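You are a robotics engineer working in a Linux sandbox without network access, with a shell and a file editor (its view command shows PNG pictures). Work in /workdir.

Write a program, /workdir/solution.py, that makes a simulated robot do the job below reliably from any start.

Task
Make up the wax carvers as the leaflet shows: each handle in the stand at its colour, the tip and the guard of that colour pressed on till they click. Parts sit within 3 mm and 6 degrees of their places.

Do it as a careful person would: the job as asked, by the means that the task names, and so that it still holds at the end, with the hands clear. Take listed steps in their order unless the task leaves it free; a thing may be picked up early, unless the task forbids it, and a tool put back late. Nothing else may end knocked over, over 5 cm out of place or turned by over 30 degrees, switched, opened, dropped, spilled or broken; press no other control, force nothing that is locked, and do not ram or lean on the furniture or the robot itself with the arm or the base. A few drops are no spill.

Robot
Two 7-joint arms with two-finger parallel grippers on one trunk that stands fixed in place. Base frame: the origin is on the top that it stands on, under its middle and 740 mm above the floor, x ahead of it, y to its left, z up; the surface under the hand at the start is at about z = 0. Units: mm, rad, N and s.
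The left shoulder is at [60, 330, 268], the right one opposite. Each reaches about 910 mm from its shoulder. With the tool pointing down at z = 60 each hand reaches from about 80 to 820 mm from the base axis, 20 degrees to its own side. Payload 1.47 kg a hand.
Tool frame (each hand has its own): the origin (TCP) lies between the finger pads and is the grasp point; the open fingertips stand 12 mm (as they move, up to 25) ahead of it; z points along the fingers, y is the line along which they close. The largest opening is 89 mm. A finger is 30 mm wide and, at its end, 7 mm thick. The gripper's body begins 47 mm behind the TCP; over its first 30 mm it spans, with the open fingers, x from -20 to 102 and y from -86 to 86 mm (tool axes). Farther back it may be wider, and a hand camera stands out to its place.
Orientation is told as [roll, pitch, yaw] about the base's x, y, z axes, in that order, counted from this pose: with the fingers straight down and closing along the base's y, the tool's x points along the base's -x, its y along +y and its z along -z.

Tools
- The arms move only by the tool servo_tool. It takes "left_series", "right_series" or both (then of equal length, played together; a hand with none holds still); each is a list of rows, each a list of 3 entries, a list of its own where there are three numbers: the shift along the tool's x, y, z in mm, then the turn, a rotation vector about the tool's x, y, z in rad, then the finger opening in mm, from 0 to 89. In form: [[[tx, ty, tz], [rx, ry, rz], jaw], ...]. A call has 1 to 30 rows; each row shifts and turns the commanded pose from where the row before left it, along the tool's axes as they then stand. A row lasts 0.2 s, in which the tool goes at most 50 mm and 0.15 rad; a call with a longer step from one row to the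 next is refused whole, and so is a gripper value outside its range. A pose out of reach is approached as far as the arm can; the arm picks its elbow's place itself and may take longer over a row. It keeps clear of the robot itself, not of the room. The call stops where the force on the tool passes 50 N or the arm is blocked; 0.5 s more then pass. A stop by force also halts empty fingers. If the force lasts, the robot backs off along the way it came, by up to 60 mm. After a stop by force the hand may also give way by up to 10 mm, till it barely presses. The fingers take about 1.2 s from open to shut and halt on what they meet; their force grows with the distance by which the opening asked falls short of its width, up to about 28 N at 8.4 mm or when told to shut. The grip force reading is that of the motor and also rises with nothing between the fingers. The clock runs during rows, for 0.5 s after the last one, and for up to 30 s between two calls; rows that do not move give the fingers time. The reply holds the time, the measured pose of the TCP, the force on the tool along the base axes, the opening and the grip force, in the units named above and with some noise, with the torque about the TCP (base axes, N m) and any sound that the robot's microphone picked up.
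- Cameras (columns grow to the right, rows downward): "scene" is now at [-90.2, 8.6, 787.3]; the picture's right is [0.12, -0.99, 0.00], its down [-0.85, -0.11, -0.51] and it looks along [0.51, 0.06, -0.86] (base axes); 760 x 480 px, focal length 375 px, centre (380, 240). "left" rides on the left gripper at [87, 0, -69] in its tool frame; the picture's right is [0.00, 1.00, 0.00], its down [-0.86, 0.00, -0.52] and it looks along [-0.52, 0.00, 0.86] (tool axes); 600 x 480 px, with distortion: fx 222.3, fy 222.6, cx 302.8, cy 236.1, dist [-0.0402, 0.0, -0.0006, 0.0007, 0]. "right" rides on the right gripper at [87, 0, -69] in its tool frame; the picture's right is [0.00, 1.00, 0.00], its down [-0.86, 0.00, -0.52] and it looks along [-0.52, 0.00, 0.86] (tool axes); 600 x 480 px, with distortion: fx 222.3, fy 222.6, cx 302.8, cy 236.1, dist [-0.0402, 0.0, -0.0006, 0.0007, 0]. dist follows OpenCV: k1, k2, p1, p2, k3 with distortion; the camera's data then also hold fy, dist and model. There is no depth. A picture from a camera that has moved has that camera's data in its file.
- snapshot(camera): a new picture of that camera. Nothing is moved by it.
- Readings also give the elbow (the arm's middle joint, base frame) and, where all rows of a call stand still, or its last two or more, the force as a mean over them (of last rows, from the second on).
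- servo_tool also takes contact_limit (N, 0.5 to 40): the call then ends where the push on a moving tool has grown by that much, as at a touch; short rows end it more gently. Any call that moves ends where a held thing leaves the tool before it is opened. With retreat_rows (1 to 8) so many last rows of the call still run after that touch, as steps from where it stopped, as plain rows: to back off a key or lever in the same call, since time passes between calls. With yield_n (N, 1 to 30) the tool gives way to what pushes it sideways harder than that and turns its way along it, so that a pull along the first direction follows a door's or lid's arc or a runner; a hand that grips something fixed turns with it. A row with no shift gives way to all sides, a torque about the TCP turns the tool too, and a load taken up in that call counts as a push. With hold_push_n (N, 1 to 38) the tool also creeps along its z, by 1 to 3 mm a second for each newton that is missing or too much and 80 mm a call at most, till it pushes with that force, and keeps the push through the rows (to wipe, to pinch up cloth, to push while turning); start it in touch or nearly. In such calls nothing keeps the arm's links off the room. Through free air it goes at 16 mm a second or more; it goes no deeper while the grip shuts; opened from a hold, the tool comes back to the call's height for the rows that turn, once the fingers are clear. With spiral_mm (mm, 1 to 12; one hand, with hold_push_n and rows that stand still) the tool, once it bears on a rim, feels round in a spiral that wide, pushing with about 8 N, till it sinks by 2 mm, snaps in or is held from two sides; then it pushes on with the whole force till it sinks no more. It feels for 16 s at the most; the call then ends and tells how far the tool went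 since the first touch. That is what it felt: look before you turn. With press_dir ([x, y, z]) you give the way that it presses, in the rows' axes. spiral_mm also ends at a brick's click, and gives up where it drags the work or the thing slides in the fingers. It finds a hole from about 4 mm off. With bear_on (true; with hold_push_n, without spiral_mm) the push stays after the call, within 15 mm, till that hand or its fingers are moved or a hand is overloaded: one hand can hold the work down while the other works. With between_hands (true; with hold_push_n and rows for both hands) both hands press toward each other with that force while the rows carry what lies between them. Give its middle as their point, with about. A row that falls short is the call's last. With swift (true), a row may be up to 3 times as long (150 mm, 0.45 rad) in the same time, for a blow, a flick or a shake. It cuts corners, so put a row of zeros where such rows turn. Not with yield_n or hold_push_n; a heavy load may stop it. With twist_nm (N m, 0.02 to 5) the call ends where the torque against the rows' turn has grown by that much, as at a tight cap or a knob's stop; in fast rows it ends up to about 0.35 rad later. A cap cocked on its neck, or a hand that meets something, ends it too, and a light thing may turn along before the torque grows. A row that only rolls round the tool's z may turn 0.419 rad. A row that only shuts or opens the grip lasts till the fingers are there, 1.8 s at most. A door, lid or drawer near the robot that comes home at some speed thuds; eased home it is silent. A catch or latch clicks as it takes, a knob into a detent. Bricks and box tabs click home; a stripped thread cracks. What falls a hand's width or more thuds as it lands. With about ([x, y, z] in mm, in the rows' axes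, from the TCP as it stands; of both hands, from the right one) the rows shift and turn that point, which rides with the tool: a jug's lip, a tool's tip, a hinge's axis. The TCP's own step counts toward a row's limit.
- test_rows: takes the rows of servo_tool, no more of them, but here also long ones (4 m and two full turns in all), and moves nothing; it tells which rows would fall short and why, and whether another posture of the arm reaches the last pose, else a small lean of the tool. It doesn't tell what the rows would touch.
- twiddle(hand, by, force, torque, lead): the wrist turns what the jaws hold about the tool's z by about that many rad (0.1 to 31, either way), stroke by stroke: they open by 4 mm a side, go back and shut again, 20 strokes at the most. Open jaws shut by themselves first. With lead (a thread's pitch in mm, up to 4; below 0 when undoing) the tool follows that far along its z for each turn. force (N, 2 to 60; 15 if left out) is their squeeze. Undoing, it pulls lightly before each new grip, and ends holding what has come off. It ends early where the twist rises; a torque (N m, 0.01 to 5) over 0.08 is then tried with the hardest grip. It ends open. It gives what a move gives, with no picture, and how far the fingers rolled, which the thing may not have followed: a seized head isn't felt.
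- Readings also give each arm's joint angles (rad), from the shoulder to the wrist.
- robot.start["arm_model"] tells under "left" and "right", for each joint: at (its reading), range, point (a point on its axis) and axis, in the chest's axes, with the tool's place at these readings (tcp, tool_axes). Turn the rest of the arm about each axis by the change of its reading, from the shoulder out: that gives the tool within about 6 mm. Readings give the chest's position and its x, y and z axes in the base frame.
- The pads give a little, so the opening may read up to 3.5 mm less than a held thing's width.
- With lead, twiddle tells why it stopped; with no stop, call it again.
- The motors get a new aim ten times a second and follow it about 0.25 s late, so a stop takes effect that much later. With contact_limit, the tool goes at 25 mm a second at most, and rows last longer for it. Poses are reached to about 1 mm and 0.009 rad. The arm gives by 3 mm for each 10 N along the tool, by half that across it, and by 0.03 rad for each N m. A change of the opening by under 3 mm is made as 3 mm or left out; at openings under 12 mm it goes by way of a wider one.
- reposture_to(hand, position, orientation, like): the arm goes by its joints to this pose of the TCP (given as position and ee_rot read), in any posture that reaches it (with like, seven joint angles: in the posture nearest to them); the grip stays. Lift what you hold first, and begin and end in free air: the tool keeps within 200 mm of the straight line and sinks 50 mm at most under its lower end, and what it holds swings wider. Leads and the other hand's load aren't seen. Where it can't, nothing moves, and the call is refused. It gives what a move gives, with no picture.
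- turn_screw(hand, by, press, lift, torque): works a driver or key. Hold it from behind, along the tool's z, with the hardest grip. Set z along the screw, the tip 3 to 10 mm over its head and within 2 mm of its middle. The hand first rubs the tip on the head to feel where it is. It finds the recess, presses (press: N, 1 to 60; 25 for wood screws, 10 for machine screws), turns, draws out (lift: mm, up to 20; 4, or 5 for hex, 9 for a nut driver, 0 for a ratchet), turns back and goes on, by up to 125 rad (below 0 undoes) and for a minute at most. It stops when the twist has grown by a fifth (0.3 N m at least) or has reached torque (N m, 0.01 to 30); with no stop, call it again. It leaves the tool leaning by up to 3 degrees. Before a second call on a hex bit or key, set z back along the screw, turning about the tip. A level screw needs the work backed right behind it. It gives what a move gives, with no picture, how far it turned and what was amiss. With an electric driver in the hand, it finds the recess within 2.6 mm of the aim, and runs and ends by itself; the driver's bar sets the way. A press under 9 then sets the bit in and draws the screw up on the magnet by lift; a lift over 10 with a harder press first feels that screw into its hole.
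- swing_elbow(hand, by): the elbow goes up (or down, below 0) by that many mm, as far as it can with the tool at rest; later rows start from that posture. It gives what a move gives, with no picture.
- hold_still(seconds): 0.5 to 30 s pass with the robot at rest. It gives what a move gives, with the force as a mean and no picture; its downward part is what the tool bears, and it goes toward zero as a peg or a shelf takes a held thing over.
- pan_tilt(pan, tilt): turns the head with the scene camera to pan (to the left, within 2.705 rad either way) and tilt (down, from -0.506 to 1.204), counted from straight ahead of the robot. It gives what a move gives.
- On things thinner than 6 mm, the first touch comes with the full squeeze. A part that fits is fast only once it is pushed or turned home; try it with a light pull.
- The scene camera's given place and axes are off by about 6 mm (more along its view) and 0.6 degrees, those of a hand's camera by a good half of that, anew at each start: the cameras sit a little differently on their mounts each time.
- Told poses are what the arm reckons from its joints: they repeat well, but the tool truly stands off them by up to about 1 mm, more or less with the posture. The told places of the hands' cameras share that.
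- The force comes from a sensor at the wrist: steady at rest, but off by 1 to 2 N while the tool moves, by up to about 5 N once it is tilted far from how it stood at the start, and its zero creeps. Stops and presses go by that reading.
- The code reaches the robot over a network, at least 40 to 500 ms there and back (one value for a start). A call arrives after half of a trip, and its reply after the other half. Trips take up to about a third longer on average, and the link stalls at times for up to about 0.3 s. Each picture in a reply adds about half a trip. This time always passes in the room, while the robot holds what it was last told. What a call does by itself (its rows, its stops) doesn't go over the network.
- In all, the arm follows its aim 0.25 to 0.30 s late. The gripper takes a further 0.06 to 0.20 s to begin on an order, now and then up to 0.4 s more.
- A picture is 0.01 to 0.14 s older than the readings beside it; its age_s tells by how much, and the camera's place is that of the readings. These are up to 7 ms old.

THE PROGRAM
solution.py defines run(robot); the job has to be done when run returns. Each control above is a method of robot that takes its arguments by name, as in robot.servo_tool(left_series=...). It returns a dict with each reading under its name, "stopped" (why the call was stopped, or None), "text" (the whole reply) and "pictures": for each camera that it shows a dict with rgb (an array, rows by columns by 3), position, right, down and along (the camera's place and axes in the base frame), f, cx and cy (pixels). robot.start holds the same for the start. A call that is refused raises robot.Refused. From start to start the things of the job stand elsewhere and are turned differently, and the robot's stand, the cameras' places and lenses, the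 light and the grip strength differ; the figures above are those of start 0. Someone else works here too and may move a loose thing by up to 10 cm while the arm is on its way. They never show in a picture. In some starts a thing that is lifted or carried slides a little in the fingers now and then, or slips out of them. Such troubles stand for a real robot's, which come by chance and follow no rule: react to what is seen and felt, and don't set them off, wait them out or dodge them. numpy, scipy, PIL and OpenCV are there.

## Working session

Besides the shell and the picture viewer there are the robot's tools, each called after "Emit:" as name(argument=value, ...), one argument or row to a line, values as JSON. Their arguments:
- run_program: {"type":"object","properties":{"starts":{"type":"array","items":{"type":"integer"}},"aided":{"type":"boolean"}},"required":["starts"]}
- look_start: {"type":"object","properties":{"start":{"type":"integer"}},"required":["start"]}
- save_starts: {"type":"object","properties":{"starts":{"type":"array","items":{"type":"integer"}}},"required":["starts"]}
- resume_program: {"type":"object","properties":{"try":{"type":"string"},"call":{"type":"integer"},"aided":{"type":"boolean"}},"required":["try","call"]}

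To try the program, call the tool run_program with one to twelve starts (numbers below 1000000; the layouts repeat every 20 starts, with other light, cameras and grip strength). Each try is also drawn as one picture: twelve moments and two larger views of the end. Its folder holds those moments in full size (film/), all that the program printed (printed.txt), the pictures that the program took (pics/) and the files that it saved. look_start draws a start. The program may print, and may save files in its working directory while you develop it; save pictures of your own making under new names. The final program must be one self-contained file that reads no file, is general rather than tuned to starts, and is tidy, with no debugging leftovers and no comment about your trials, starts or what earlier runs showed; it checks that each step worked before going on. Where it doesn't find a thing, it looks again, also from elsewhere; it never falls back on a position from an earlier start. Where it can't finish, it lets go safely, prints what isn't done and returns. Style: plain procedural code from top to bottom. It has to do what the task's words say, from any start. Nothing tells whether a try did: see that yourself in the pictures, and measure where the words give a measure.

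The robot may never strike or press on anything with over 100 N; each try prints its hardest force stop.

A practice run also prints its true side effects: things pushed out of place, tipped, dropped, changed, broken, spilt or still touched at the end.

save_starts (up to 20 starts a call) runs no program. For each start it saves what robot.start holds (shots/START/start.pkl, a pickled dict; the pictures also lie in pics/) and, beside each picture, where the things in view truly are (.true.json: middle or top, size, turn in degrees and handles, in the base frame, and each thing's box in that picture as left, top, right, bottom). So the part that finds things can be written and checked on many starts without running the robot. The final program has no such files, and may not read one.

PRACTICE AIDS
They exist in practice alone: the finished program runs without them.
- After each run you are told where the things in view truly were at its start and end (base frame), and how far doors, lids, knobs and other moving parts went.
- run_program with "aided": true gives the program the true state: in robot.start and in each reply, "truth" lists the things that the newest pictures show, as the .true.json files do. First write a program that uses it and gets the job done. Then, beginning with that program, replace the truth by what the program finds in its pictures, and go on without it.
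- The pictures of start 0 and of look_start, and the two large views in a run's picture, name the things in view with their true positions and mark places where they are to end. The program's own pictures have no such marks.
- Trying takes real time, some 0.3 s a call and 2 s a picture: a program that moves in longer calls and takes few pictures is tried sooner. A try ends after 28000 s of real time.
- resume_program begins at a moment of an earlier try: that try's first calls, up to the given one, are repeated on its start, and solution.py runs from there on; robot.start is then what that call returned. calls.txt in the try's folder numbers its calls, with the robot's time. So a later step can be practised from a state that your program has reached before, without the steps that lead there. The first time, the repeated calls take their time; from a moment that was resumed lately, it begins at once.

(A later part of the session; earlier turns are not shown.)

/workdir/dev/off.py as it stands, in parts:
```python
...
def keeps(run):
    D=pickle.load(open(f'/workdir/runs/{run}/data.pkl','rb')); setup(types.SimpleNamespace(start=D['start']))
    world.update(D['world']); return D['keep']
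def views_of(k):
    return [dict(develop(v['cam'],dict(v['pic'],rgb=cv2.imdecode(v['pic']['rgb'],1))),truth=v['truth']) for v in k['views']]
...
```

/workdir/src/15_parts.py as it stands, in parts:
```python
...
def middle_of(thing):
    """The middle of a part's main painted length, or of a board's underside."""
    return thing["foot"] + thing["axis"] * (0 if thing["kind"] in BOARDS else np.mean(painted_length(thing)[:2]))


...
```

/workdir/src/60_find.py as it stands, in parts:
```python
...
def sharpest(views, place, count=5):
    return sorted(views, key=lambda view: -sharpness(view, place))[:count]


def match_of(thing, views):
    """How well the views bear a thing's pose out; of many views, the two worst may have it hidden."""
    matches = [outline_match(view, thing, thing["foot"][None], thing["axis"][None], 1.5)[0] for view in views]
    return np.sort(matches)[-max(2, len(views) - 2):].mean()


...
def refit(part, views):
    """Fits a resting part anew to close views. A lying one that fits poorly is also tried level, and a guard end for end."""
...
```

Emit:
run_program(
  starts=[53,55,49,41],
  aided=true,
)

```text
start 53: the program ran to its end; ended at 1900 s after 1075 calls; force stops 0; side effects: none; picture: runs/029_start53/film.png
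truly, at the start (base frame, mm): needle carver handle middle [377.0, 248.0, 23.0], turned -119.0 degrees; spoon carver handle middle [429.0, 342.0, 23.0], turned -119.0 degrees; ball carver handle middle [360.0, 216.0, 23.0], turned -119.0 degrees; hook carver handle middle [412.0, 312.0, 23.0], turned -119.0 degrees; loop carver handle middle [395.0, 279.0, 23.0], turned -119.0 degrees; needle tip middle [257.0, -275.0, 36.0], turned -128.0 degrees; tip guard middle [392.0, -199.0, 20.0], turned 144.0 degrees; spoon tip middle [208.0, -338.0, 36.0], turned -128.0 degrees; tip guard middle [495.0, -223.0, 8.0], turned 54.0 degrees; ball tip middle [306.0, -211.0, 34.0], turned -128.0 degrees; tip guard middle [404.0, -289.0, 19.0], turned -96.0 degrees; hook tip middle [232.0, -306.0, 36.0], turned -128.0 degrees; tip guard middle [455.0, -304.0, 15.0], turned 74.0 degrees; loop tip middle [282.0, -243.0, 36.0], turned -128.0 degrees; tip guard middle [485.0, -36.0, 8.0], turned 25.0 degrees; carver set leaflet middle [613.0, 112.0, 133.0], turned -89.0 degrees
truly, at the end (base frame, mm): needle carver handle middle [295.0, 146.0, 59.0], turned 11.0 degrees; spoon carver handle middle [295.0, 98.0, 59.0], turned 10.0 degrees; ball carver handle middle [295.0, 50.0, 59.0], turned 10.0 degrees; hook carver handle middle [295.0, 3.0, 59.0], turned 12.0 degrees; loop carver handle middle [295.0, -46.0, 59.0], turned 7.0 degrees; tip guard middle [295.0, 146.0, 125.0], turned 113.0 degrees; spoon tip middle [140.0, 60.0, 5.0], turned 169.0 degrees; tip guard middle [563.0, -217.0, 8.0], turned 130.0 degrees; ball tip middle [295.0, 50.0, 122.0], turned -173.0 degrees; tip guard middle [295.0, 50.0, 125.0], turned 68.0 degrees; hook tip middle [295.0, 3.0, 123.0],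 turned 14.0 degrees; tip guard middle [295.0, 3.0, 125.0], turned -158.0 degrees; tip guard middle [295.0, -46.0, 125.0], turned -67.0 degrees
setback with the brown handle: forced drop
setback with the purple handle: forced drop
setback with the brown tip: forced drop
setback with the yellow tip: forced drop
setback with the blue tip: forced drop
setback with the purple tip: forced drop
setback with the blue tip: it is no longer where it was
setback with the red guard: forced drop
setback with the yellow guard: forced drop
setback with the blue guard: forced drop
setback with the red guard: it is no longer where it was
not done: the purple tip, the purple guard

start 55: the program ran to its end; ended at 1182 s after 701 calls; force stops 0; side effects: none; picture: runs/029_start55/film.png
truly, at the start (base frame, mm): needle carver handle middle [343.0, 293.0, 23.0], turned -82.0 degrees; spoon carver handle middle [328.0, 400.0, 23.0], turned -82.0 degrees; ball carver handle middle [348.0, 257.0, 23.0], turned -82.0 degrees; hook carver handle middle [333.0, 365.0, 23.0], turned -82.0 degrees; loop carver handle middle [338.0, 328.0, 23.0], turned -82.0 degrees; needle tip middle [215.0, -264.0, 36.0], turned -86.0 degrees; tip guard middle [383.0, -134.0, 8.0], turned 64.0 degrees; spoon tip middle [221.0, -344.0, 36.0], turned -86.0 degrees; tip guard middle [470.0, -238.0, 8.0], turned -16.0 degrees; ball tip middle [210.0, -184.0, 34.0], turned -86.0 degrees; tip guard middle [311.0, -240.0, 8.0], turned 135.0 degrees; hook tip middle [218.0, -304.0, 36.0], turned -86.0 degrees; tip guard middle [492.0, -315.0, 8.0], turned 55.0 degrees; loop tip middle [213.0, -224.0, 36.0], turned -86.0 degrees; tip guard middle [428.0, -106.0, 8.0], turned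 -39.0 degrees; guard board middle [366.0, -247.0, 14.0], turned -97.0 degrees
truly, at the end (base frame, mm): needle carver handle middle [295.0, 146.0, 59.0], turned -11.0 degrees; spoon carver handle middle [295.0, 99.0, 59.0], turned -12.0 degrees; ball carver handle middle [295.0, 50.0, 59.0], turned 11.0 degrees; hook carver handle middle [295.0, 2.0, 59.0], turned -12.0 degrees; loop carver handle middle [295.0, -46.0, 59.0], turned -11.0 degrees; tip guard middle [295.0, 146.0, 125.0], turned 155.0 degrees; spoon tip middle [295.0, 99.0, 123.0], turned -167.0 degrees; tip guard middle [295.0, 99.0, 125.0], turned -68.0 degrees; ball tip middle [295.0, 50.0, 122.0], turned -162.0 degrees; tip guard middle [295.0, 50.0, 125.0], turned 109.0 degrees; hook tip middle [295.0, 3.0, 123.0], turned 5.0 degrees; tip guard middle [295.0, 2.0, 125.0], turned -86.0 degrees; loop tip middle [295.0, -46.0, 124.0], turned -24.0 degrees; tip guard middle [295.0, -46.0, 125.0], turned 68.0 degrees
setback with the purple tip: forced drop
setback with the purple guard: the right arm was stopped (right hand): the held thing left the tool; the commanded pose is now the measured one
setback with the brown guard: forced drop
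setback with the purple guard: forced drop
all five carvers are made up

start 49: the program ran to its end; ended at 2003 s after 1107 calls; force stops 0; side effects: none; picture: runs/029_start49/film.png
truly, at the start (base frame, mm): needle carver handle middle [306.0, 172.0, 23.0], turned -95.0 degrees; spoon carver handle middle [315.0, 279.0, 23.0], turned -95.0 degrees; ball carver handle middle [302.0, 136.0, 23.0], turned -95.0 degrees; hook carver handle middle [312.0, 244.0, 23.0], turned -95.0 degrees; loop carver handle middle [309.0, 207.0, 23.0], turned -95.0 degrees; tip guard middle [381.0, -236.0, 8.0], turned 127.0 degrees; spoon tip middle [159.0, -335.0, 36.0], turned -85.0 degrees; tip guard middle [389.0, -312.0, 8.0], turned 126.0 degrees; tip guard middle [260.0, -284.0, 20.0], turned 9.0 degrees; hook tip middle [156.0, -295.0, 36.0], turned -85.0 degrees; tip guard middle [319.0, -423.0, 8.0], turned -58.0 degrees; tip guard middle [359.0, -152.0, 8.0], turned -97.0 degrees; carver set leaflet middle [503.0, 80.0, 133.0], turned -85.0 degrees; guard board middle [264.0, -268.0, 14.0], turned -63.0 degrees; handle rest middle [303.0, 208.0, 11.0], turned -95.0 degrees; mould cover plate middle [250.0, -530.0, 8.0], turned 0.0 degrees
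truly, at the end (base frame, mm): needle carver handle middle [195.0, 96.0, 59.0], turned 5.0 degrees; spoon carver handle middle [195.0, 48.0, 59.0], turned 101.0 degrees; ball carver handle middle [195.0, 0.0, 59.0], turned -102.0 degrees; hook carver handle middle [195.0, -48.0, 59.0], turned 34.0 degrees; loop carver handle middle [195.0, -96.0, 59.0], turned 11.0 degrees; tip guard middle [195.0, 96.0, 125.0], turned 108.0 degrees; spoon tip middle [196.0, 48.0, 123.0], turned -136.0 degrees; tip guard middle [195.0, 48.0, 125.0], turned -22.0 degrees; ball tip middle [195.0, 0.0, 122.0], turned 78.0 degrees; tip guard middle [195.0, 0.0, 125.0], turned -69.0 degrees; hook tip middle [195.0, -48.0, 123.0], turned -139.0 degrees; tip guard middle [195.0, -48.0, 125.0], turned 22.0 degrees; loop tip middle [177.0, -162.0, 5.0], turned 42.0 degrees; tip guard middle [323.0, -144.0, 8.0], turned -17.0 degrees
setback with the red handle: forced drop
setback with the blue handle: forced drop
setback with the purple handle: forced drop
setback with the brown tip: forced drop
setback with the yellow tip: forced drop
setback with the blue tip: forced drop
setback with the blue tip: the right arm was stopped (right hand): the held thing left the tool; the commanded pose is now the measured one
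setback with the purple tip: forced drop
setback with the yellow tip: the left arm was stopped (left hand): the held thing left the tool; the commanded pose is now the measured one
setback with the yellow tip: it is no longer where it was
setback with the yellow tip: there is no room to take it
setback with the red guard: forced drop
setback with the brown guard: forced drop
setback with the blue guard: forced drop
setback with the purple guard: forced drop
setback with the brown guard: it slipped from the fingers
not done: the yellow tip, the yellow guard

start 41: the program ran to its end; ended at 1476 s after 963 calls; force stops 0; side effects: none; picture: runs/029_start41/film.png
truly, at the start (base frame, mm): needle carver handle middle [376.0, 218.0, 23.0], turned -62.0 degrees; spoon carver handle middle [325.0, 313.0, 23.0], turned -62.0 degrees; ball carver handle middle [393.0, 186.0, 23.0], turned -62.0 degrees; hook carver handle middle [341.0, 282.0, 23.0], turned -62.0 degrees; loop carver handle middle [359.0, 249.0, 23.0], turned -62.0 degrees; needle tip middle [203.0, -198.0, 36.0], turned -86.0 degrees; tip guard middle [301.0, -238.0, 16.0], turned -156.0 degrees; spoon tip middle [209.0, -278.0, 36.0], turned -86.0 degrees; tip guard middle [241.0, -308.0, 8.0], turned 173.0 degrees; ball tip middle [198.0, -118.0, 34.0], turned -86.0 degrees; tip guard middle [263.0, -271.0, 8.0], turned -3.0 degrees; hook tip middle [206.0, -238.0, 36.0], turned -86.0 degrees; tip guard middle [324.0, -360.0, 8.0], turned -35.0 degrees; loop tip middle [201.0, -158.0, 36.0], turned -86.0 degrees; tip guard middle [480.0, -205.0, 8.0], turned -92.0 degrees; guard board middle [317.0, -276.0, 14.0], turned -117.0 degrees
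truly, at the end (base frame, mm): needle carver handle middle [295.0, 146.0, 59.0], turned -10.0 degrees; spoon carver handle middle [295.0, 98.0, 59.0], turned -8.0 degrees; ball carver handle middle [295.0, 50.0, 59.0], turned -79.0 degrees; hook carver handle middle [295.0, 2.0, 59.0], turned 10.0 degrees; loop carver handle middle [295.0, -46.0, 59.0], turned -7.0 degrees; tip guard middle [295.0, 146.0, 125.0], turned -68.0 degrees; spoon tip middle [295.0, 98.0, 123.0], turned -17.0 degrees; tip guard middle [295.0, 98.0, 125.0], turned 71.0 degrees; ball tip middle [295.0, 50.0, 121.0], turned 44.0 degrees; tip guard middle [295.0, 50.0, 125.0], turned -71.0 degrees; hook tip middle [295.0, 3.0, 123.0], turned 24.0 degrees; tip guard middle [295.0, 2.0, 125.0], turned 23.0 degrees; loop tip middle [295.0, -46.0, 123.0], turned -79.0 degrees; tip guard middle [295.0, -46.0, 125.0], turned 68.0 degrees
setback with the red handle: forced drop
setback with the red tip: forced drop
setback with the yellow tip: forced drop
setback with the purple tip: forced drop
setback with the blue guard: forced drop
setback with the brown guard: the right arm was stopped (right hand): the held thing left the tool; the commanded pose is now the measured one
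setback with the brown guard: forced drop
setback with the brown guard: the right hand was stopped in row 2 (right hand): the held thing left the tool; the commanded pose is now the measured one
setback with the yellow guard: the right arm was stopped (right hand): the held thing left the tool; the commanded pose is now the measured one
setback with the yellow guard: forced drop
all five carvers are made up
```

```bash
cd /workdir && grep -E "purple tip|FORCED" runs/029_start53/log.txt | cut -c1-200 | head -50; echo; grep -A90 "== the yellow tip try 2" runs/029_start49/log.txt | cut -c1-200 | head -100; grep -h -E "REFUSED|DEVIATED|nudg" runs/029_*/log.txt | cut -c1-200
```

```text
[232]  FORCED DROP the brown handle at [319.7 120.3 212.7]
[399]  FORCED DROP the purple handle at [397.9  88.8 181.7]
[602]  FORCED DROP the brown tip at [ 371.  -160.1  238.1]
[643]  FORCED DROP the yellow tip at [289.6 -30.2 170.1]
[695]  FORCED DROP the blue tip at [ 288.5 -141.1  162.4]
[711] == the purple tip try 1 left
[746]  FORCED DROP the purple tip at [262.3 133.1 174. ]
[755]  LOST ['the purple tip']
[760]  search the purple tip [117.   58.3   8.4] [0.92, 0.39, 0.0] 0.52 err [ 2.3 -1.1  3.4] tilt 90.0/90
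[760] == the purple tip try 2 left
[799] == the purple tip try 3 right
[828] == the purple tip try 4 right
[859] == the purple tip try 5 right
[1393]  FORCED DROP the red guard at [412.9 -75.2 114.7]
[1501]  FORCED DROP the yellow guard at [405.6   1.8 102.8]
[1550]  FORCED DROP the blue guard at [393.3 -29.7 132.5]

[987] == the yellow tip try 2 right
[996]  refresh [ 135.2 -223.8   25. ] [1.0, 0.06, 0.0] 0.56 err [0.2 0.8 0. ] tilt 90.0/90
[1010]  picked right move foot [-7.8  0.  28.6] pitch 70.0 w 9.6
[1020]     servo right {'contact_limit': 3} [ 471.1 -222.3   29.5] F [-0.5 -0.5  0.4] w 9.6 stopped in row 8 (right hand): contact
[1023]  set down [ 454.6 -226.6    5.3]
[1023] == the yellow tip try 3 right
[1037]  refresh [ 454.6 -227.4    5. ] [0.96, 0.29, 0.0] 0.55 err [ 0.5 -0.7  0. ] tilt 90.0/90
[1052]  picked right pass foot [-1.   0.  21.5] pitch 90.0 w 9.6
[1061]  held right foot [-1.   0.  21.5] pitch 90.0 -> foot [-1.1 -0.  20.6] pitch 87.8 0.61 err [ 0.3 -0.7  2.4] tilt 48.2/51
[1071]  handed True [338.5  -3.5 148.5]
[1078]     repos left {} [ 167.7 -100.9  184.3] F [ 1.   1.5 -1.7] w 0.0 heard: thud | stopped (left hand): the held thing left the tool
[1078]   !! reposture the left arm was stopped (left hand): the held thing left the tool; the commanded pose is now the measured one
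[1078]   !! set_in the left arm was stopped (left hand): the held thing left the tool; the commanded pose is now the measured one
[1078]   !! take_on the left arm was stopped (left hand): the held thing left the tool; the commanded pose is now the measured one
[1083]  LOST ['the yellow tip']
[1095]  search the yellow tip [ 144.5 -115.6   49. ] [1.0, -0.06, -0.0] 0.38 err [-49.5  -4.2   0. ] tilt 90.0/90
[1095] == the yellow tip try 4 left
[1108]  search the yellow tip NOT FOUND err [-49.4  -2.5 -49. ] tilt 90.0/90
[1108]  refresh lost
[1108]   !! pick_up it is no longer where it was
[1108]   !! take_on it is no longer where it was
[1113]  LOST ['the yellow tip']
[1125]  search the yellow tip [ 195.1 -107.5   49. ] [0.92, -0.4, 0.0] 0.43 err [0.4 1.  0. ] tilt 90.0/90
[1125] == the purple tip try 2 right
[1133]  refresh [252.3 -73.    5. ] [0.29, 0.96, 0.0] 0.59 err [ 1.  -0.1  0. ] tilt 90.0/90
[1133]  nudging [252.3 -73.    5. ] inf
[1145]     servo right {'contact_limit': 3} [252.2 -54.2  35.3] F [-0.6 -0.1 -0.3] w 0.0 stopped in row 15 (right hand): contact
[1150]     servo right {'hold_push_n': 4} [300.8 -68.5  31.6] F [-0.2 -2.5  3.1] w 0.0 
[1155]  nudged True [276.2 -80.1   5. ]
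[1160]  refresh [276.4 -79.8   5. ] [0.3, 0.95, 0.0] 0.64 err [0.4 0.  0. ] tilt 90.0/90
[1176]  picked right pass foot [-1.   0.  20.6] pitch 90.0 w 9.6
[1182]  held right foot [-1.   0.  20.6] pitch 90.0 -> foot [-0.3 -0.3 21. ] pitch 86.0 0.6 err [ 0.3 -0.3  1.8] tilt 46.6/50
[1192]  handed True [337.5  -3.4 149.1]
[1197]  slide left True [0.0, 1.5, 0.53] foot [-16.3   0.   38.1] pitch 25.0 err [ 1.6 -0.9  1.1] tilt 0.1/2
[1200]  socket [-0.4  0.6  0. ]
[1206]     servo left {'contact_limit': 7} [193.3  48.6 142.2] F [0.8 0.2 0.2] w 9.6 stopped in row 16 (left hand): contact
[1206]  lowered True foot [ -0.4   0.4 100.8] click False
[1210]  pressed True [(142.3, 4), (141.9, 8), (138.1, 6), (138.3, 0)]
[1213]  set in True
[1213] == the blue tip try 3 None
[1222]  refresh [227.2 128.6   5. ] [0.46, -0.89, -0.0] 0.54 err [-0.4  0.7  0. ] tilt 90.0/90
[1222]  nudging [227.2 128.6   5. ] inf
[1245]  nudged True [209.7 228.8   5. ]
[1251]  search the blue tip [203.1 174.7   5. ] [0.91, 0.42, 0.0] 0.63 err [ 0.3 -0.5  0. ] tilt 90.0/90
[1251]  refresh [186.8 167.2   5. ] [0.91, 0.42, 0.0] 0.63 err [ 0.3 -0.5  0. ] tilt 90.0/90
[1266]     servo right {'contact_limit': 6} [188.  168.6  28.3] F [-0.6 -0.2  0.2] w 28.4 stopped in row 3 (right hand): contact
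[1271]  picked right pass foot [-1.   0.  23.4] pitch 90.0 w 9.6
[1279]  held right foot [-1.   0.  23.4] pitch 90.0 -> foot [-0.  -0.1 22.7] pitch 87.3 0.64 err [ 0.1 -0.3  2. ] tilt 47.9/51
[1288]  handed True [338.7  -3.1 149.6]
[1294]  slide left True [0.0, 0.5, 0.54] foot [-16.7   0.   38. ] pitch 25.2 err [ 0.3 -0.8  0.3] tilt 0.1/2
[1297]  socket [0.2 0.4 0. ]
[1303]     servo left {'contact_limit': 7} [194.9 -48.  142.7] F [0.6 0.8 0.1] w 10.0 stopped in row 16 (left hand): contact
[1303]  lowered True foot [  1.2  -0.4 101.2] click False
[1307]  pressed True [(142.5, 4), (142.6, 8), (138.5, 7), (138.6, 0)]
[1311]  set in True
[1311] == the yellow tip try 5 None
[1322]  refresh [ 178.5 -102.    49. ] [0.93, -0.36, 0.0] 0.39 err [0.6 0.2 0. ] tilt 90.0/90
[1322]  nudging [ 178.5 -102.    49. ] inf
[1344]     servo left {'contact_limit': 8} [ 168.6 -116.2   74.5] F [-1.8  1.   3. ] w 0.0 stopped in row 17 (left hand): contact
[1348]  nudged True [112.2 -76.7  49. ]
[1360]  search the yellow tip [ 178.9 -100.7   49. ] [0.92, -0.38, 0.0] 0.44 err [ 1.2 -0.2  0. ] tilt 90.0/90
[1360]  refresh [162.3 -93.8  49. ] [0.92, -0.38, 0.0] 0.44 err [ 1.2 -0.2  0. ] tilt 90.0/90
[1360]  nudging [162.3 -93.8  49. ] inf
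[1387]  nudged True [102.3 -68.9  49. ]
[1398]  search the yellow tip [167.2 -95.2  49. ] [0.9, -0.44, 0.0] 0.52 err [ 1.3 -0.1  0. ] tilt 90.0/90
[1398]  refresh [151.  -87.3  49. ] [0.9, -0.44, 0.0] 0.52 err [ 1.3 -0.1  0. ] tilt 90.0/90
[1398]  nudging [151.  -87.3  49. ] inf
[1418]     servo left {'contact_limit': 3} [167.7 -83.4  77.6] F [0.4 0.8 0.3] w 0.0 stopped in row 15 (left hand): contact
[1424]     servo left {'hold_push_n': 4} [ 147.4 -128.6   74.2] F [ 0.4  0.8 -0.4] w 0.0 
[1428]  nudged True [ 140.1 -109.8   49. ]
[1439]  search the yellow tip [ 171.6 -155.9    5. ] [0.69, -0.73, 0.0] 0.63 err [ 0.7 -0.5  0. ] tilt 90.0/90
[1439]  refresh [ 159.2 -142.8    5. ] [0.69, -0.73, 0.0] 0.63 err [ 0.7 -0.5  0. ] tilt 90.0/90
[1439]  nudging [ 159.2 -142.8    5. ] inf
[1439]  nudged False [ 159.2 -142.8    5. ]
[1439]   !! pick_up there is no room to take it
[1439]   !! take_on there is no room to take it
[1448] == the red guard try 1 left
[1460]  refresh [ 228.4 -281.8   20. ] [1.0, -0.07, 0.0] 0.61 err [-0.2 -0.1  0. ] tilt 90.0/90
[1476]  picked left pass foot [-7.   0.  18.2] pitch 90.0 w 16.0
[1480]     servo left {} [ 334.3 -125.7  162.2] F [ 0.6  0.3 -0.7] w 27.6 heard: thud
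[1480]  FORCED DROP the red guard at [ 334.3 -125.7  162.2]
[1484]   !! hand_over forced drop
[1484]   !! take_on forced drop
[1487]  LOST ['the red guard']
[1496]  search the red guard [324.2 -94.6  18.1] [-0.38, 0.88, -0.27] 0.46 err [3.6 0.2 6.1] tilt 105.8/89
[1496] == the brown guard try 1 right
[1505]  refresh [ 398.8 -262.2    8. ] [-0.56, 0.83, 0.0] 0.6 err [-0.  -0.2  0. ] tilt 90.0/90
[1520]  picked right pass foot [12.   0.  18.7] pitch -90.0 w 16.0
[1530]  held right foot [12.   0.  18.7] pitch -90.0 -> foot [11.3  0.1 17.7] pitch -90.9 0.51 err [0.2 0.8 0.5] tilt 46.1/46
[1540]  handed True [340.4   8.4 159.8]
[1543]     servo left {} [316.   77.3 176.1] F [ 0.2  0.8 -0.8] w 28.0 heard: thud
[1380]    DEVIATED right [0.91, -0.01, -0.7, 2.62, 0.27, 0.19, 2.73] -> [0.53, -0.0, -0.33, 2.62, 0.29, 0.18, 2.71]
[1133]  nudging [252.3 -73.    5. ] inf
[1155]  nudged True [276.2 -80.1   5. ]
[1222]  nudging [227.2 128.6   5. ] inf
[1245]  nudged True [209.7 228.8   5. ]
[1322]  nudging [ 178.5 -102.    49. ] inf
[1348]  nudged True [112.2 -76.7  49. ]
[1360]  nudging [162.3 -93.8  49. ] inf
[1387]  nudged True [102.3 -68.9  49. ]
[1398]  nudging [151.  -87.3  49. ] inf
[1428]  nudged True [ 140.1 -109.8   49. ]
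[1439]  nudging [ 159.2 -142.8    5. ] inf
[1439]  nudged False [ 159.2 -142.8    5. ]
[900]  nudging [ 320.3 -229.     5. ] inf
[918]  nudged True [ 326.  -230.8    5. ]
[923]  nudging [ 314.1 -264.8    5. ] inf
[942]  nudged True [ 289.7 -342.8    5. ]
[947]  nudging [ 313.2 -268.9    5. ] 21.664497580328295
[968]  nudged True [ 266.7 -357.4    5. ]
[1184]  nudging [ 467.2 -297.5   19.5] inf
[1211]  nudged True [ 566.4 -284.4   19.5]
[1217]  nudging [ 530.1 -256.9    8.4] inf
[1236]  nudged True [ 541.8 -277.9    8.4]
[1280]  nudging [ 245.3 -232.3    5. ] inf
[1299]  nudged True [ 237.1 -222.2    5. ]
[623]  nudging [ 348.2 -117.1    5. ] inf
[644]  nudged True [ 275.2 -177.9    5. ]
[1069]  nudging [339.8 -45.4   8. ] inf
[1096]  nudged True [370.3  49.8   8. ]
```

```bash
cd /workdir && grep -A60 "== the purple tip try 2" runs/029_start53/log.txt | cut -c1-200 | head -50;  grep -A26 "^\[900\]  nudging" runs/029_start*/log.txt | cut -c1-220; grep -B2 -A10 "^\[1184\]  nudging" runs/029_start*/log.txt | cut -c1-220; grep -h "held right.*pitch -\?\(9\|8\|11\|7\)" runs/029_start53/log.txt | cut -c1-200 | head -30
```

```text
[760] == the purple tip try 2 left
[769]  refresh [98.9 51.7  5. ] [0.9, 0.43, 0.0] 0.64 err [0.3 0.3 0. ] tilt 90.0/90
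[789]  picked right move foot [-7.8  0.  29.6] pitch 70.0 w 9.6
[796]     servo right {'contact_limit': 3} [138.3  50.4  30. ] F [ 0.2 -0.1  0.7] w 9.6 stopped in row 8 (right hand): contact
[799]  set down [134.8  33.4   4.8]
[799] == the purple tip try 3 right
[804]  refresh [136.   33.3   5. ] [0.18, 0.98, 0.0] 0.62 err [ 0.9 -0.1  0. ] tilt 90.0/90
[818]  picked right move foot [-18.    0.   20.6] pitch 90.0 w 9.6
[825]     servo right {'contact_limit': 3} [138.   51.5  25.6] F [0.2 0.  0.1] w 9.6 stopped in row 8 (right hand): contact
[828]  set down [134.4  33.9   5. ]
[828] == the purple tip try 4 right
[836]  refresh [134.8  34.7   5. ] [0.2, 0.98, 0.0] 0.63 err [0.1 0.1 0. ] tilt 90.0/90
[850]  picked right move foot [-18.    0.   20.5] pitch 90.0 w 9.6
[856]     servo right {'contact_limit': 3} [137.7  51.2  25.1] F [0.3 0.4 0.1] w 9.6 stopped in row 8 (right hand): contact
[859]  set down [134.   33.6   4.6]
[859] == the purple tip try 5 right
[866]  refresh [134.2  32.8   5. ] [0.21, 0.98, 0.0] 0.64 err [-0.2 -0.7  0. ] tilt 90.0/90
[880]  picked right move foot [-18.   0.  21.] pitch 90.0 w 9.6
[887]     servo right {'contact_limit': 3} [138.4  50.7  26. ] F [0.1 0.2 0. ] w 9.6 stopped in row 8 (right hand): contact
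[890]  set down [134.7  33.    5.1]
[890] == the brown tip try 2 None
[900]  search the yellow tip NOT FOUND err [ 157.  -148.2   -5. ] tilt 90.0/90
[900]  search the blue tip NOT FOUND err [  8.3 -17.2  -5. ] tilt 90.0/90
[900]  refresh [ 320.3 -229.     5. ] [-0.31, -0.95, -0.0] 0.55 err [-0.  -0.7  0. ] tilt 90.0/90
[900]  nudging [ 320.3 -229.     5. ] inf
[912]     servo right {'contact_limit': 3} [ 327.1 -249.9   32.4] F [ 0.2  0.6 -0.4] w 0.0 stopped in row 14 (right hand): contact
[914]     servo right {'hold_push_n': 4} [ 339.  -253.8   31.5] F [ 0.4 -0.2  3.4] w 0.0 
[918]  nudged True [ 326.  -230.8    5. ]
[923]  refresh [ 314.1 -264.8    5. ] [0.3, 0.95, -0.0] 0.63 err [ 5.3 17.   0. ] tilt 90.0/90
[923]  nudging [ 314.1 -264.8    5. ] inf
[937]     servo right {'contact_limit': 8} [ 325.5 -284.1   29.9] F [-0.3  0.   2.5] w 0.0 stopped in row 19 (right hand): contact
[942]  nudged True [ 289.7 -342.8    5. ]
[947]  search the brown tip [ 304.8 -284.8    5. ] [-0.46, -0.89, 0.0] 0.64 err [0.6 0.2 0. ] tilt 90.0/90
[947]  refresh [ 313.2 -268.9    5. ] [-0.46, -0.89, 0.0] 0.64 err [0.6 0.2 0. ] tilt 90.0/90
[947]  nudging [ 313.2 -268.9    5. ] 21.664497580328295
[968]  nudged True [ 266.7 -357.4    5. ]
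[973]  refresh [ 269.5 -352.5    5. ] [-0.45, -0.89, 0.0] 0.56 err [ 0.4 -0.6  0. ] tilt 90.0/90
[988]  picked right pass foot [ 1.   0.  21.1] pitch -90.0 w 9.6
[999]  held right foot [ 1.   0.  21.1] pitch -90.0 -> foot [-2.5  0.3 21.6] pitch -89.1 0.6 err [-2.5  2.9  2.4] tilt 49.4/50
[1009]  handed True [339.8  -0.6 149.7]
[1014]  slide left True [-0.5, 0.0, 0.54] foot [-17.1   0.   38.2] pitch 24.9 err [ 0.9 -0.1  3.9] tilt 0.1/1
[1017]  socket [0.9 0.1 0. ]
[1022]     servo left {'contact_limit': 7} [295.6 146.2 147.4] F [0.4 0.7 1.1] w 9.6 stopped in row 11 (left hand): contact
[1025]  socket [-3.2  2.2  0. ]
[1030]     servo left {'contact_limit': 7} [293.3 147.9 147.3] F [0.6 0.3 0.5] w 9.6 stopped in row 11 (left hand): contact
[1032]  socket [-5.1  0.3  0. ]
[1038]     servo left {'contact_limit': 7} [288.5 145.4 146.8] F [2.6 0.1 0.1] w 9.6 stopped in row 13 (left hand): contact
[1039]  socket [1.6 0.6 0. ]
[1044]     servo left {'contact_limit': 7} [297.  147.4 149.8] F [0.  0.7 0.6] w 9.6 stopped in row 7 (left hand): contact
[1046]  socket None
runs/029_start53/log.txt:[900]  nudging [ 320.3 -229.     5. ] inf
runs/029_start53/log.txt-[912]     servo right {'contact_limit': 3} [ 327.1 -249.9   32.4] F [ 0.2  0.6 -0.4] w 0.0 stopped in row 14 (right hand): contact
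runs/029_start53/log.txt-[914]     servo right {'hold_push_n': 4} [ 339.  -253.8   31.5] F [ 0.4 -0.2  3.4] w 0.0 
runs/029_start53/log.txt-[918]  nudged True [ 326.  -230.8    5. ]
runs/029_start53/log.txt-[923]  refresh [ 314.1 -264.8    5. ] [0.3, 0.95, -0.0] 0.63 err [ 5.3 17.   0. ] tilt 90.0/90
runs/029_start53/log.txt-[923]  nudging [ 314.1 -264.8    5. ] inf
runs/029_start53/log.txt-[937]     servo right {'contact_limit': 8} [ 325.5 -284.1   29.9] F [-0.3  0.   2.5] w 0.0 stopped in row 19 (right hand): contact
runs/029_start53/log.txt-[942]  nudged True [ 289.7 -342.8    5. ]
runs/029_start53/log.txt-[947]  search the brown tip [ 304.8 -284.8    5. ] [-0.46, -0.89, 0.0] 0.64 err [0.6 0.2 0. ] tilt 90.0/90
runs/029_start53/log.txt-[947]  refresh [ 313.2 -268.9    5. ] [-0.46, -0.89, 0.0] 0.64 err [0.6 0.2 0. ] tilt 90.0/90
runs/029_start53/log.txt-[947]  nudging [ 313.2 -268.9    5. ] 21.664497580328295
runs/029_start53/log.txt-[968]  nudged True [ 266.7 -357.4    5. ]
runs/029_start53/log.txt-[973]  refresh [ 269.5 -352.5    5. ] [-0.45, -0.89, 0.0] 0.56 err [ 0.4 -0.6  0. ] tilt 90.0/90
runs/029_start53/log.txt-[988]  picked right pass foot [ 1.   0.  21.1] pitch -90.0 w 9.6
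runs/029_start53/log.txt-[999]  held right foot [ 1.   0.  21.1] pitch -90.0 -> foot [-2.5  0.3 21.6] pitch -89.1 0.6 err [-2.5  2.9  2.4] tilt 49.4/50
runs/029_start53/log.txt-[1009]  handed True [339.8  -0.6 149.7]
runs/029_start53/log.txt-[1014]  slide left True [-0.5, 0.0, 0.54] foot [-17.1   0.   38.2] pitch 24.9 err [ 0.9 -0.1  3.9] tilt 0.1/1
runs/029_start53/log.txt-[1017]  socket [0.9 0.1 0. ]
runs/029_start53/log.txt-[1022]     servo left {'contact_limit': 7} [295.6 146.2 147.4] F [0.4 0.7 1.1] w 9.6 stopped in row 11 (left hand): contact
runs/029_start53/log.txt-[1025]  socket [-3.2  2.2  0. ]
runs/029_start53/log.txt-[1030]     servo left {'contact_limit': 7} [293.3 147.9 147.3] F [0.6 0.3 0.5] w 9.6 stopped in row 11 (left hand): contact
runs/029_start53/log.txt-[1032]  socket [-5.1  0.3  0. ]
runs/029_start53/log.txt-[1038]     servo left {'contact_limit': 7} [288.5 145.4 146.8] F [2.6 0.1 0.1] w 9.6 stopped in row 13 (left hand): contact
runs/029_start53/log.txt-[1039]  socket [1.6 0.6 0. ]
runs/029_start53/log.txt-[1044]     servo left {'contact_limit': 7} [297.  147.4 149.8] F [0.  0.7 0.6] w 9.6 stopped in row 7 (left hand): contact
runs/029_start53/log.txt-[1046]  socket None
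runs/029_start53/log.txt-[1052]     servo left {'contact_limit': 7} [297.  146.4 149.9] F [0.2 0.8 0.5] w 9.6 stopped in row 10 (left hand): contact
runs/029_start53/log.txt-[1175] == the blue tip try 2 None
runs/029_start53/log.txt-[1184]  refresh [ 467.2 -297.5   19.5] [-0.99, -0.13, 0.0] 0.34 err [174.4 -86.   14.5] tilt 90.0/90
runs/029_start53/log.txt:[1184]  nudging [ 467.2 -297.5   19.5] inf
runs/029_start53/log.txt-[1211]  nudged True [ 566.4 -284.4   19.5]
runs/029_start53/log.txt-[1217]  search the blue tip [ 538.9 -272.6    8.4] [0.49, -0.87, 0.0] 0.36 err [277.3 -65.5   3.4] tilt 90.0/90
runs/029_start53/log.txt-[1217]  search the blue guard [ 505.7 -297.    18.4] [0.79, 0.57, -0.22] 0.63 err [0.2 0.2 1.3] tilt 102.4/103
runs/029_start53/log.txt-[1217]  refresh [ 530.1 -256.9    8.4] [0.49, -0.87, 0.0] 0.36 err [277.3 -65.5   3.4] tilt 90.0/90
runs/029_start53/log.txt-[1217]  nudging [ 530.1 -256.9    8.4] inf
runs/029_start53/log.txt-[1232]     servo right {'contact_limit': 8} [ 535.5 -266.7   31.3] F [ 0.3  0.5 -0.2] w 0.0 stopped in row 8 (right hand): contact
runs/029_start53/log.txt-[1236]  nudged True [ 541.8 -277.9    8.4]
runs/029_start53/log.txt-[1241]  search the blue tip [ 523.2 -296.    30.8] [-0.76, 0.65, 0.0] 0.41 err [250.4 -75.1  25.8] tilt 90.0/90
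runs/029_start53/log.txt-[1241]  search the purple guard [ 551.2 -225.9    8. ] [0.77, 0.64, 0.0] 0.58 err [-0.7  0.4  0. ] tilt 90.0/89
runs/029_start53/log.txt-[1241]  refresh [ 536.8 -307.7   30.8] [-0.76, 0.65, 0.0] 0.41 err [250.4 -75.1  25.8] tilt 90.0/90
[999]  held right foot [ 1.   0.  21.1] pitch -90.0 -> foot [-2.5  0.3 21.6] pitch -89.1 0.6 err [-2.5  2.9  2.4] tilt 49.4/50
[1328]  held right foot [-1.   0.  21.6] pitch 90.0 -> foot [-2.   0.2 22.2] pitch 89.8 0.66 err [-0.5  0.2  0. ] tilt 50.0/50
[1441]  held right foot [ 2.   0.  18.5] pitch -90.0 -> foot [ 1.5 -0.7 18.3] pitch -90.0 0.52 err [ 0.7 -0.   0.6] tilt 44.9/44
[1636]  held right foot [-12.    0.   18.7] pitch 90.0 -> foot [-11.9   0.3  18.7] pitch 89.9 0.58 err [ 0.1  0.1 -0.4] tilt 44.8/45
[1736]  held right foot [-12.    0.   18.1] pitch 90.0 -> foot [-12.8   0.3  17.9] pitch 90.3 0.58 err [ 0.2 -0.7  0. ] tilt 45.3/45
```

```bash
cd /workdir && cat > dev/v11.py <<'E'
exec(open('/workdir/dev/off.py').read())
NM=dict(red='ball', brown='needle', yellow='loop', blue='hook', purple='spoon')
for run in sorted(r.split('/')[-1] for r in glob.glob('/workdir/runs/02[59]_*')):
    out=[]
    for k in keeps(run):
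        p=k['part']
        if k['tag'] in('search','refresh') and p['kind']=='tip' and 'foot' in p and p['axis'][2]<0.8:
            V=views_of(k); T=[t for v in V for t in v['truth'] if t['name']==NM[p['colour']]+' tip']
            if k['tag']=='refresh': p=refit(p,V)
            e=min([np.linalg.norm(p['foot']+27*p['axis']-t['centre']) for t in T],default=999)
            V=sharpest(V,middle_of(p))
            out.append((e>25,f"{k['tag'][0]}{p['colour'][:2]}:{100*match_of(p,V):.0f}/{100*match_of(dict(p,looks=('paint',)),V):.0f}/{100*match_of(dict(p,looks=('steel',)),V):.0f}"))
    print(run,'TRUE',' '.join(s for f,s in out if not f)); print('     FALSE',' '.join(s for f,s in out if f))
E
python3 dev/v11.py
```

```text
025_start46 TRUE spu:44/53/35 rpu:61/61/62 rpu:60/60/61 rpu:61/61/60 rpu:60/60/60
     FALSE 
025_start49 TRUE sye:51/43/59 rye:66/65/67 sbl:54/60/46 rre:46/47/45 rbl:62/64/60 rre:48/46/51 rbl:64/64/64 rre:49/46/52 rbl:62/65/60 rre:47/46/49 rbl:61/64/57
     FALSE sbr:47/41/52 rbr:35/24/47 rbr:34/23/46 rbr:33/22/45 rbr:35/20/50
025_start53 TRUE sre:58/57/58 sbl:43/52/33 rbl:62/61/64 rye:41/31/51 rye:67/64/70 rre:46/39/53 rre:48/43/52 rre:49/45/54 rre:52/47/57
     FALSE sbr:37/28/46 sye:34/10/58 rye:22/2/44 rbr:37/21/55 rbr:39/26/53 rbr:41/26/58 rbr:38/23/54
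025_start55 TRUE 
     FALSE rye:38/37/39 rye:39/39/39 rye:37/34/41 rye:38/36/39
029_start41 TRUE sre:50/52/47 sye:41/39/43 spu:57/58/57 rpu:61/61/61 rre:60/66/54 rre:67/64/70 rye:67/64/70 rye:69/65/74
     FALSE 
029_start49 TRUE sbr:52/62/42 sye:43/43/43 rbr:64/71/55 sbl:57/64/50 rbl:60/63/57 spu:60/61/60 rye:55/53/56 rye:56/54/58 sye:38/27/49 rpu:59/63/55 rpu:64/62/67 rbl:53/64/40 sbl:61/62/59 rye:38/28/50 sye:42/33/52 sye:51/44/57 sye:63/58/68
     FALSE sye:35/33/37 rye:5/0/9 rbl:7/0/15 rye:9/0/19 rye:6/0/13 rye:17/1/33
029_start53 TRUE sbr:34/31/38 sbl:42/51/33 spu:52/50/53 rpu:63/59/68 rpu:61/54/69 rpu:62/55/70 rpu:64/57/71 rbr:60/61/59 rbr:56/61/50 rbr:18/0/37 sbr:62/67/57 rbr:54/63/45 rye:68/65/71 rbl:64/67/60 rbl:63/66/60
     FALSE sye:37/27/47 sbl:34/26/42 rbl:33/31/35 rbl:19/12/26 sbl:36/50/20 rbl:25/12/39 sbl:41/28/54
029_start55 TRUE spu:52/54/49 rpu:65/66/64 spu:64/61/67
     FALSE rpu:20/0/40
```

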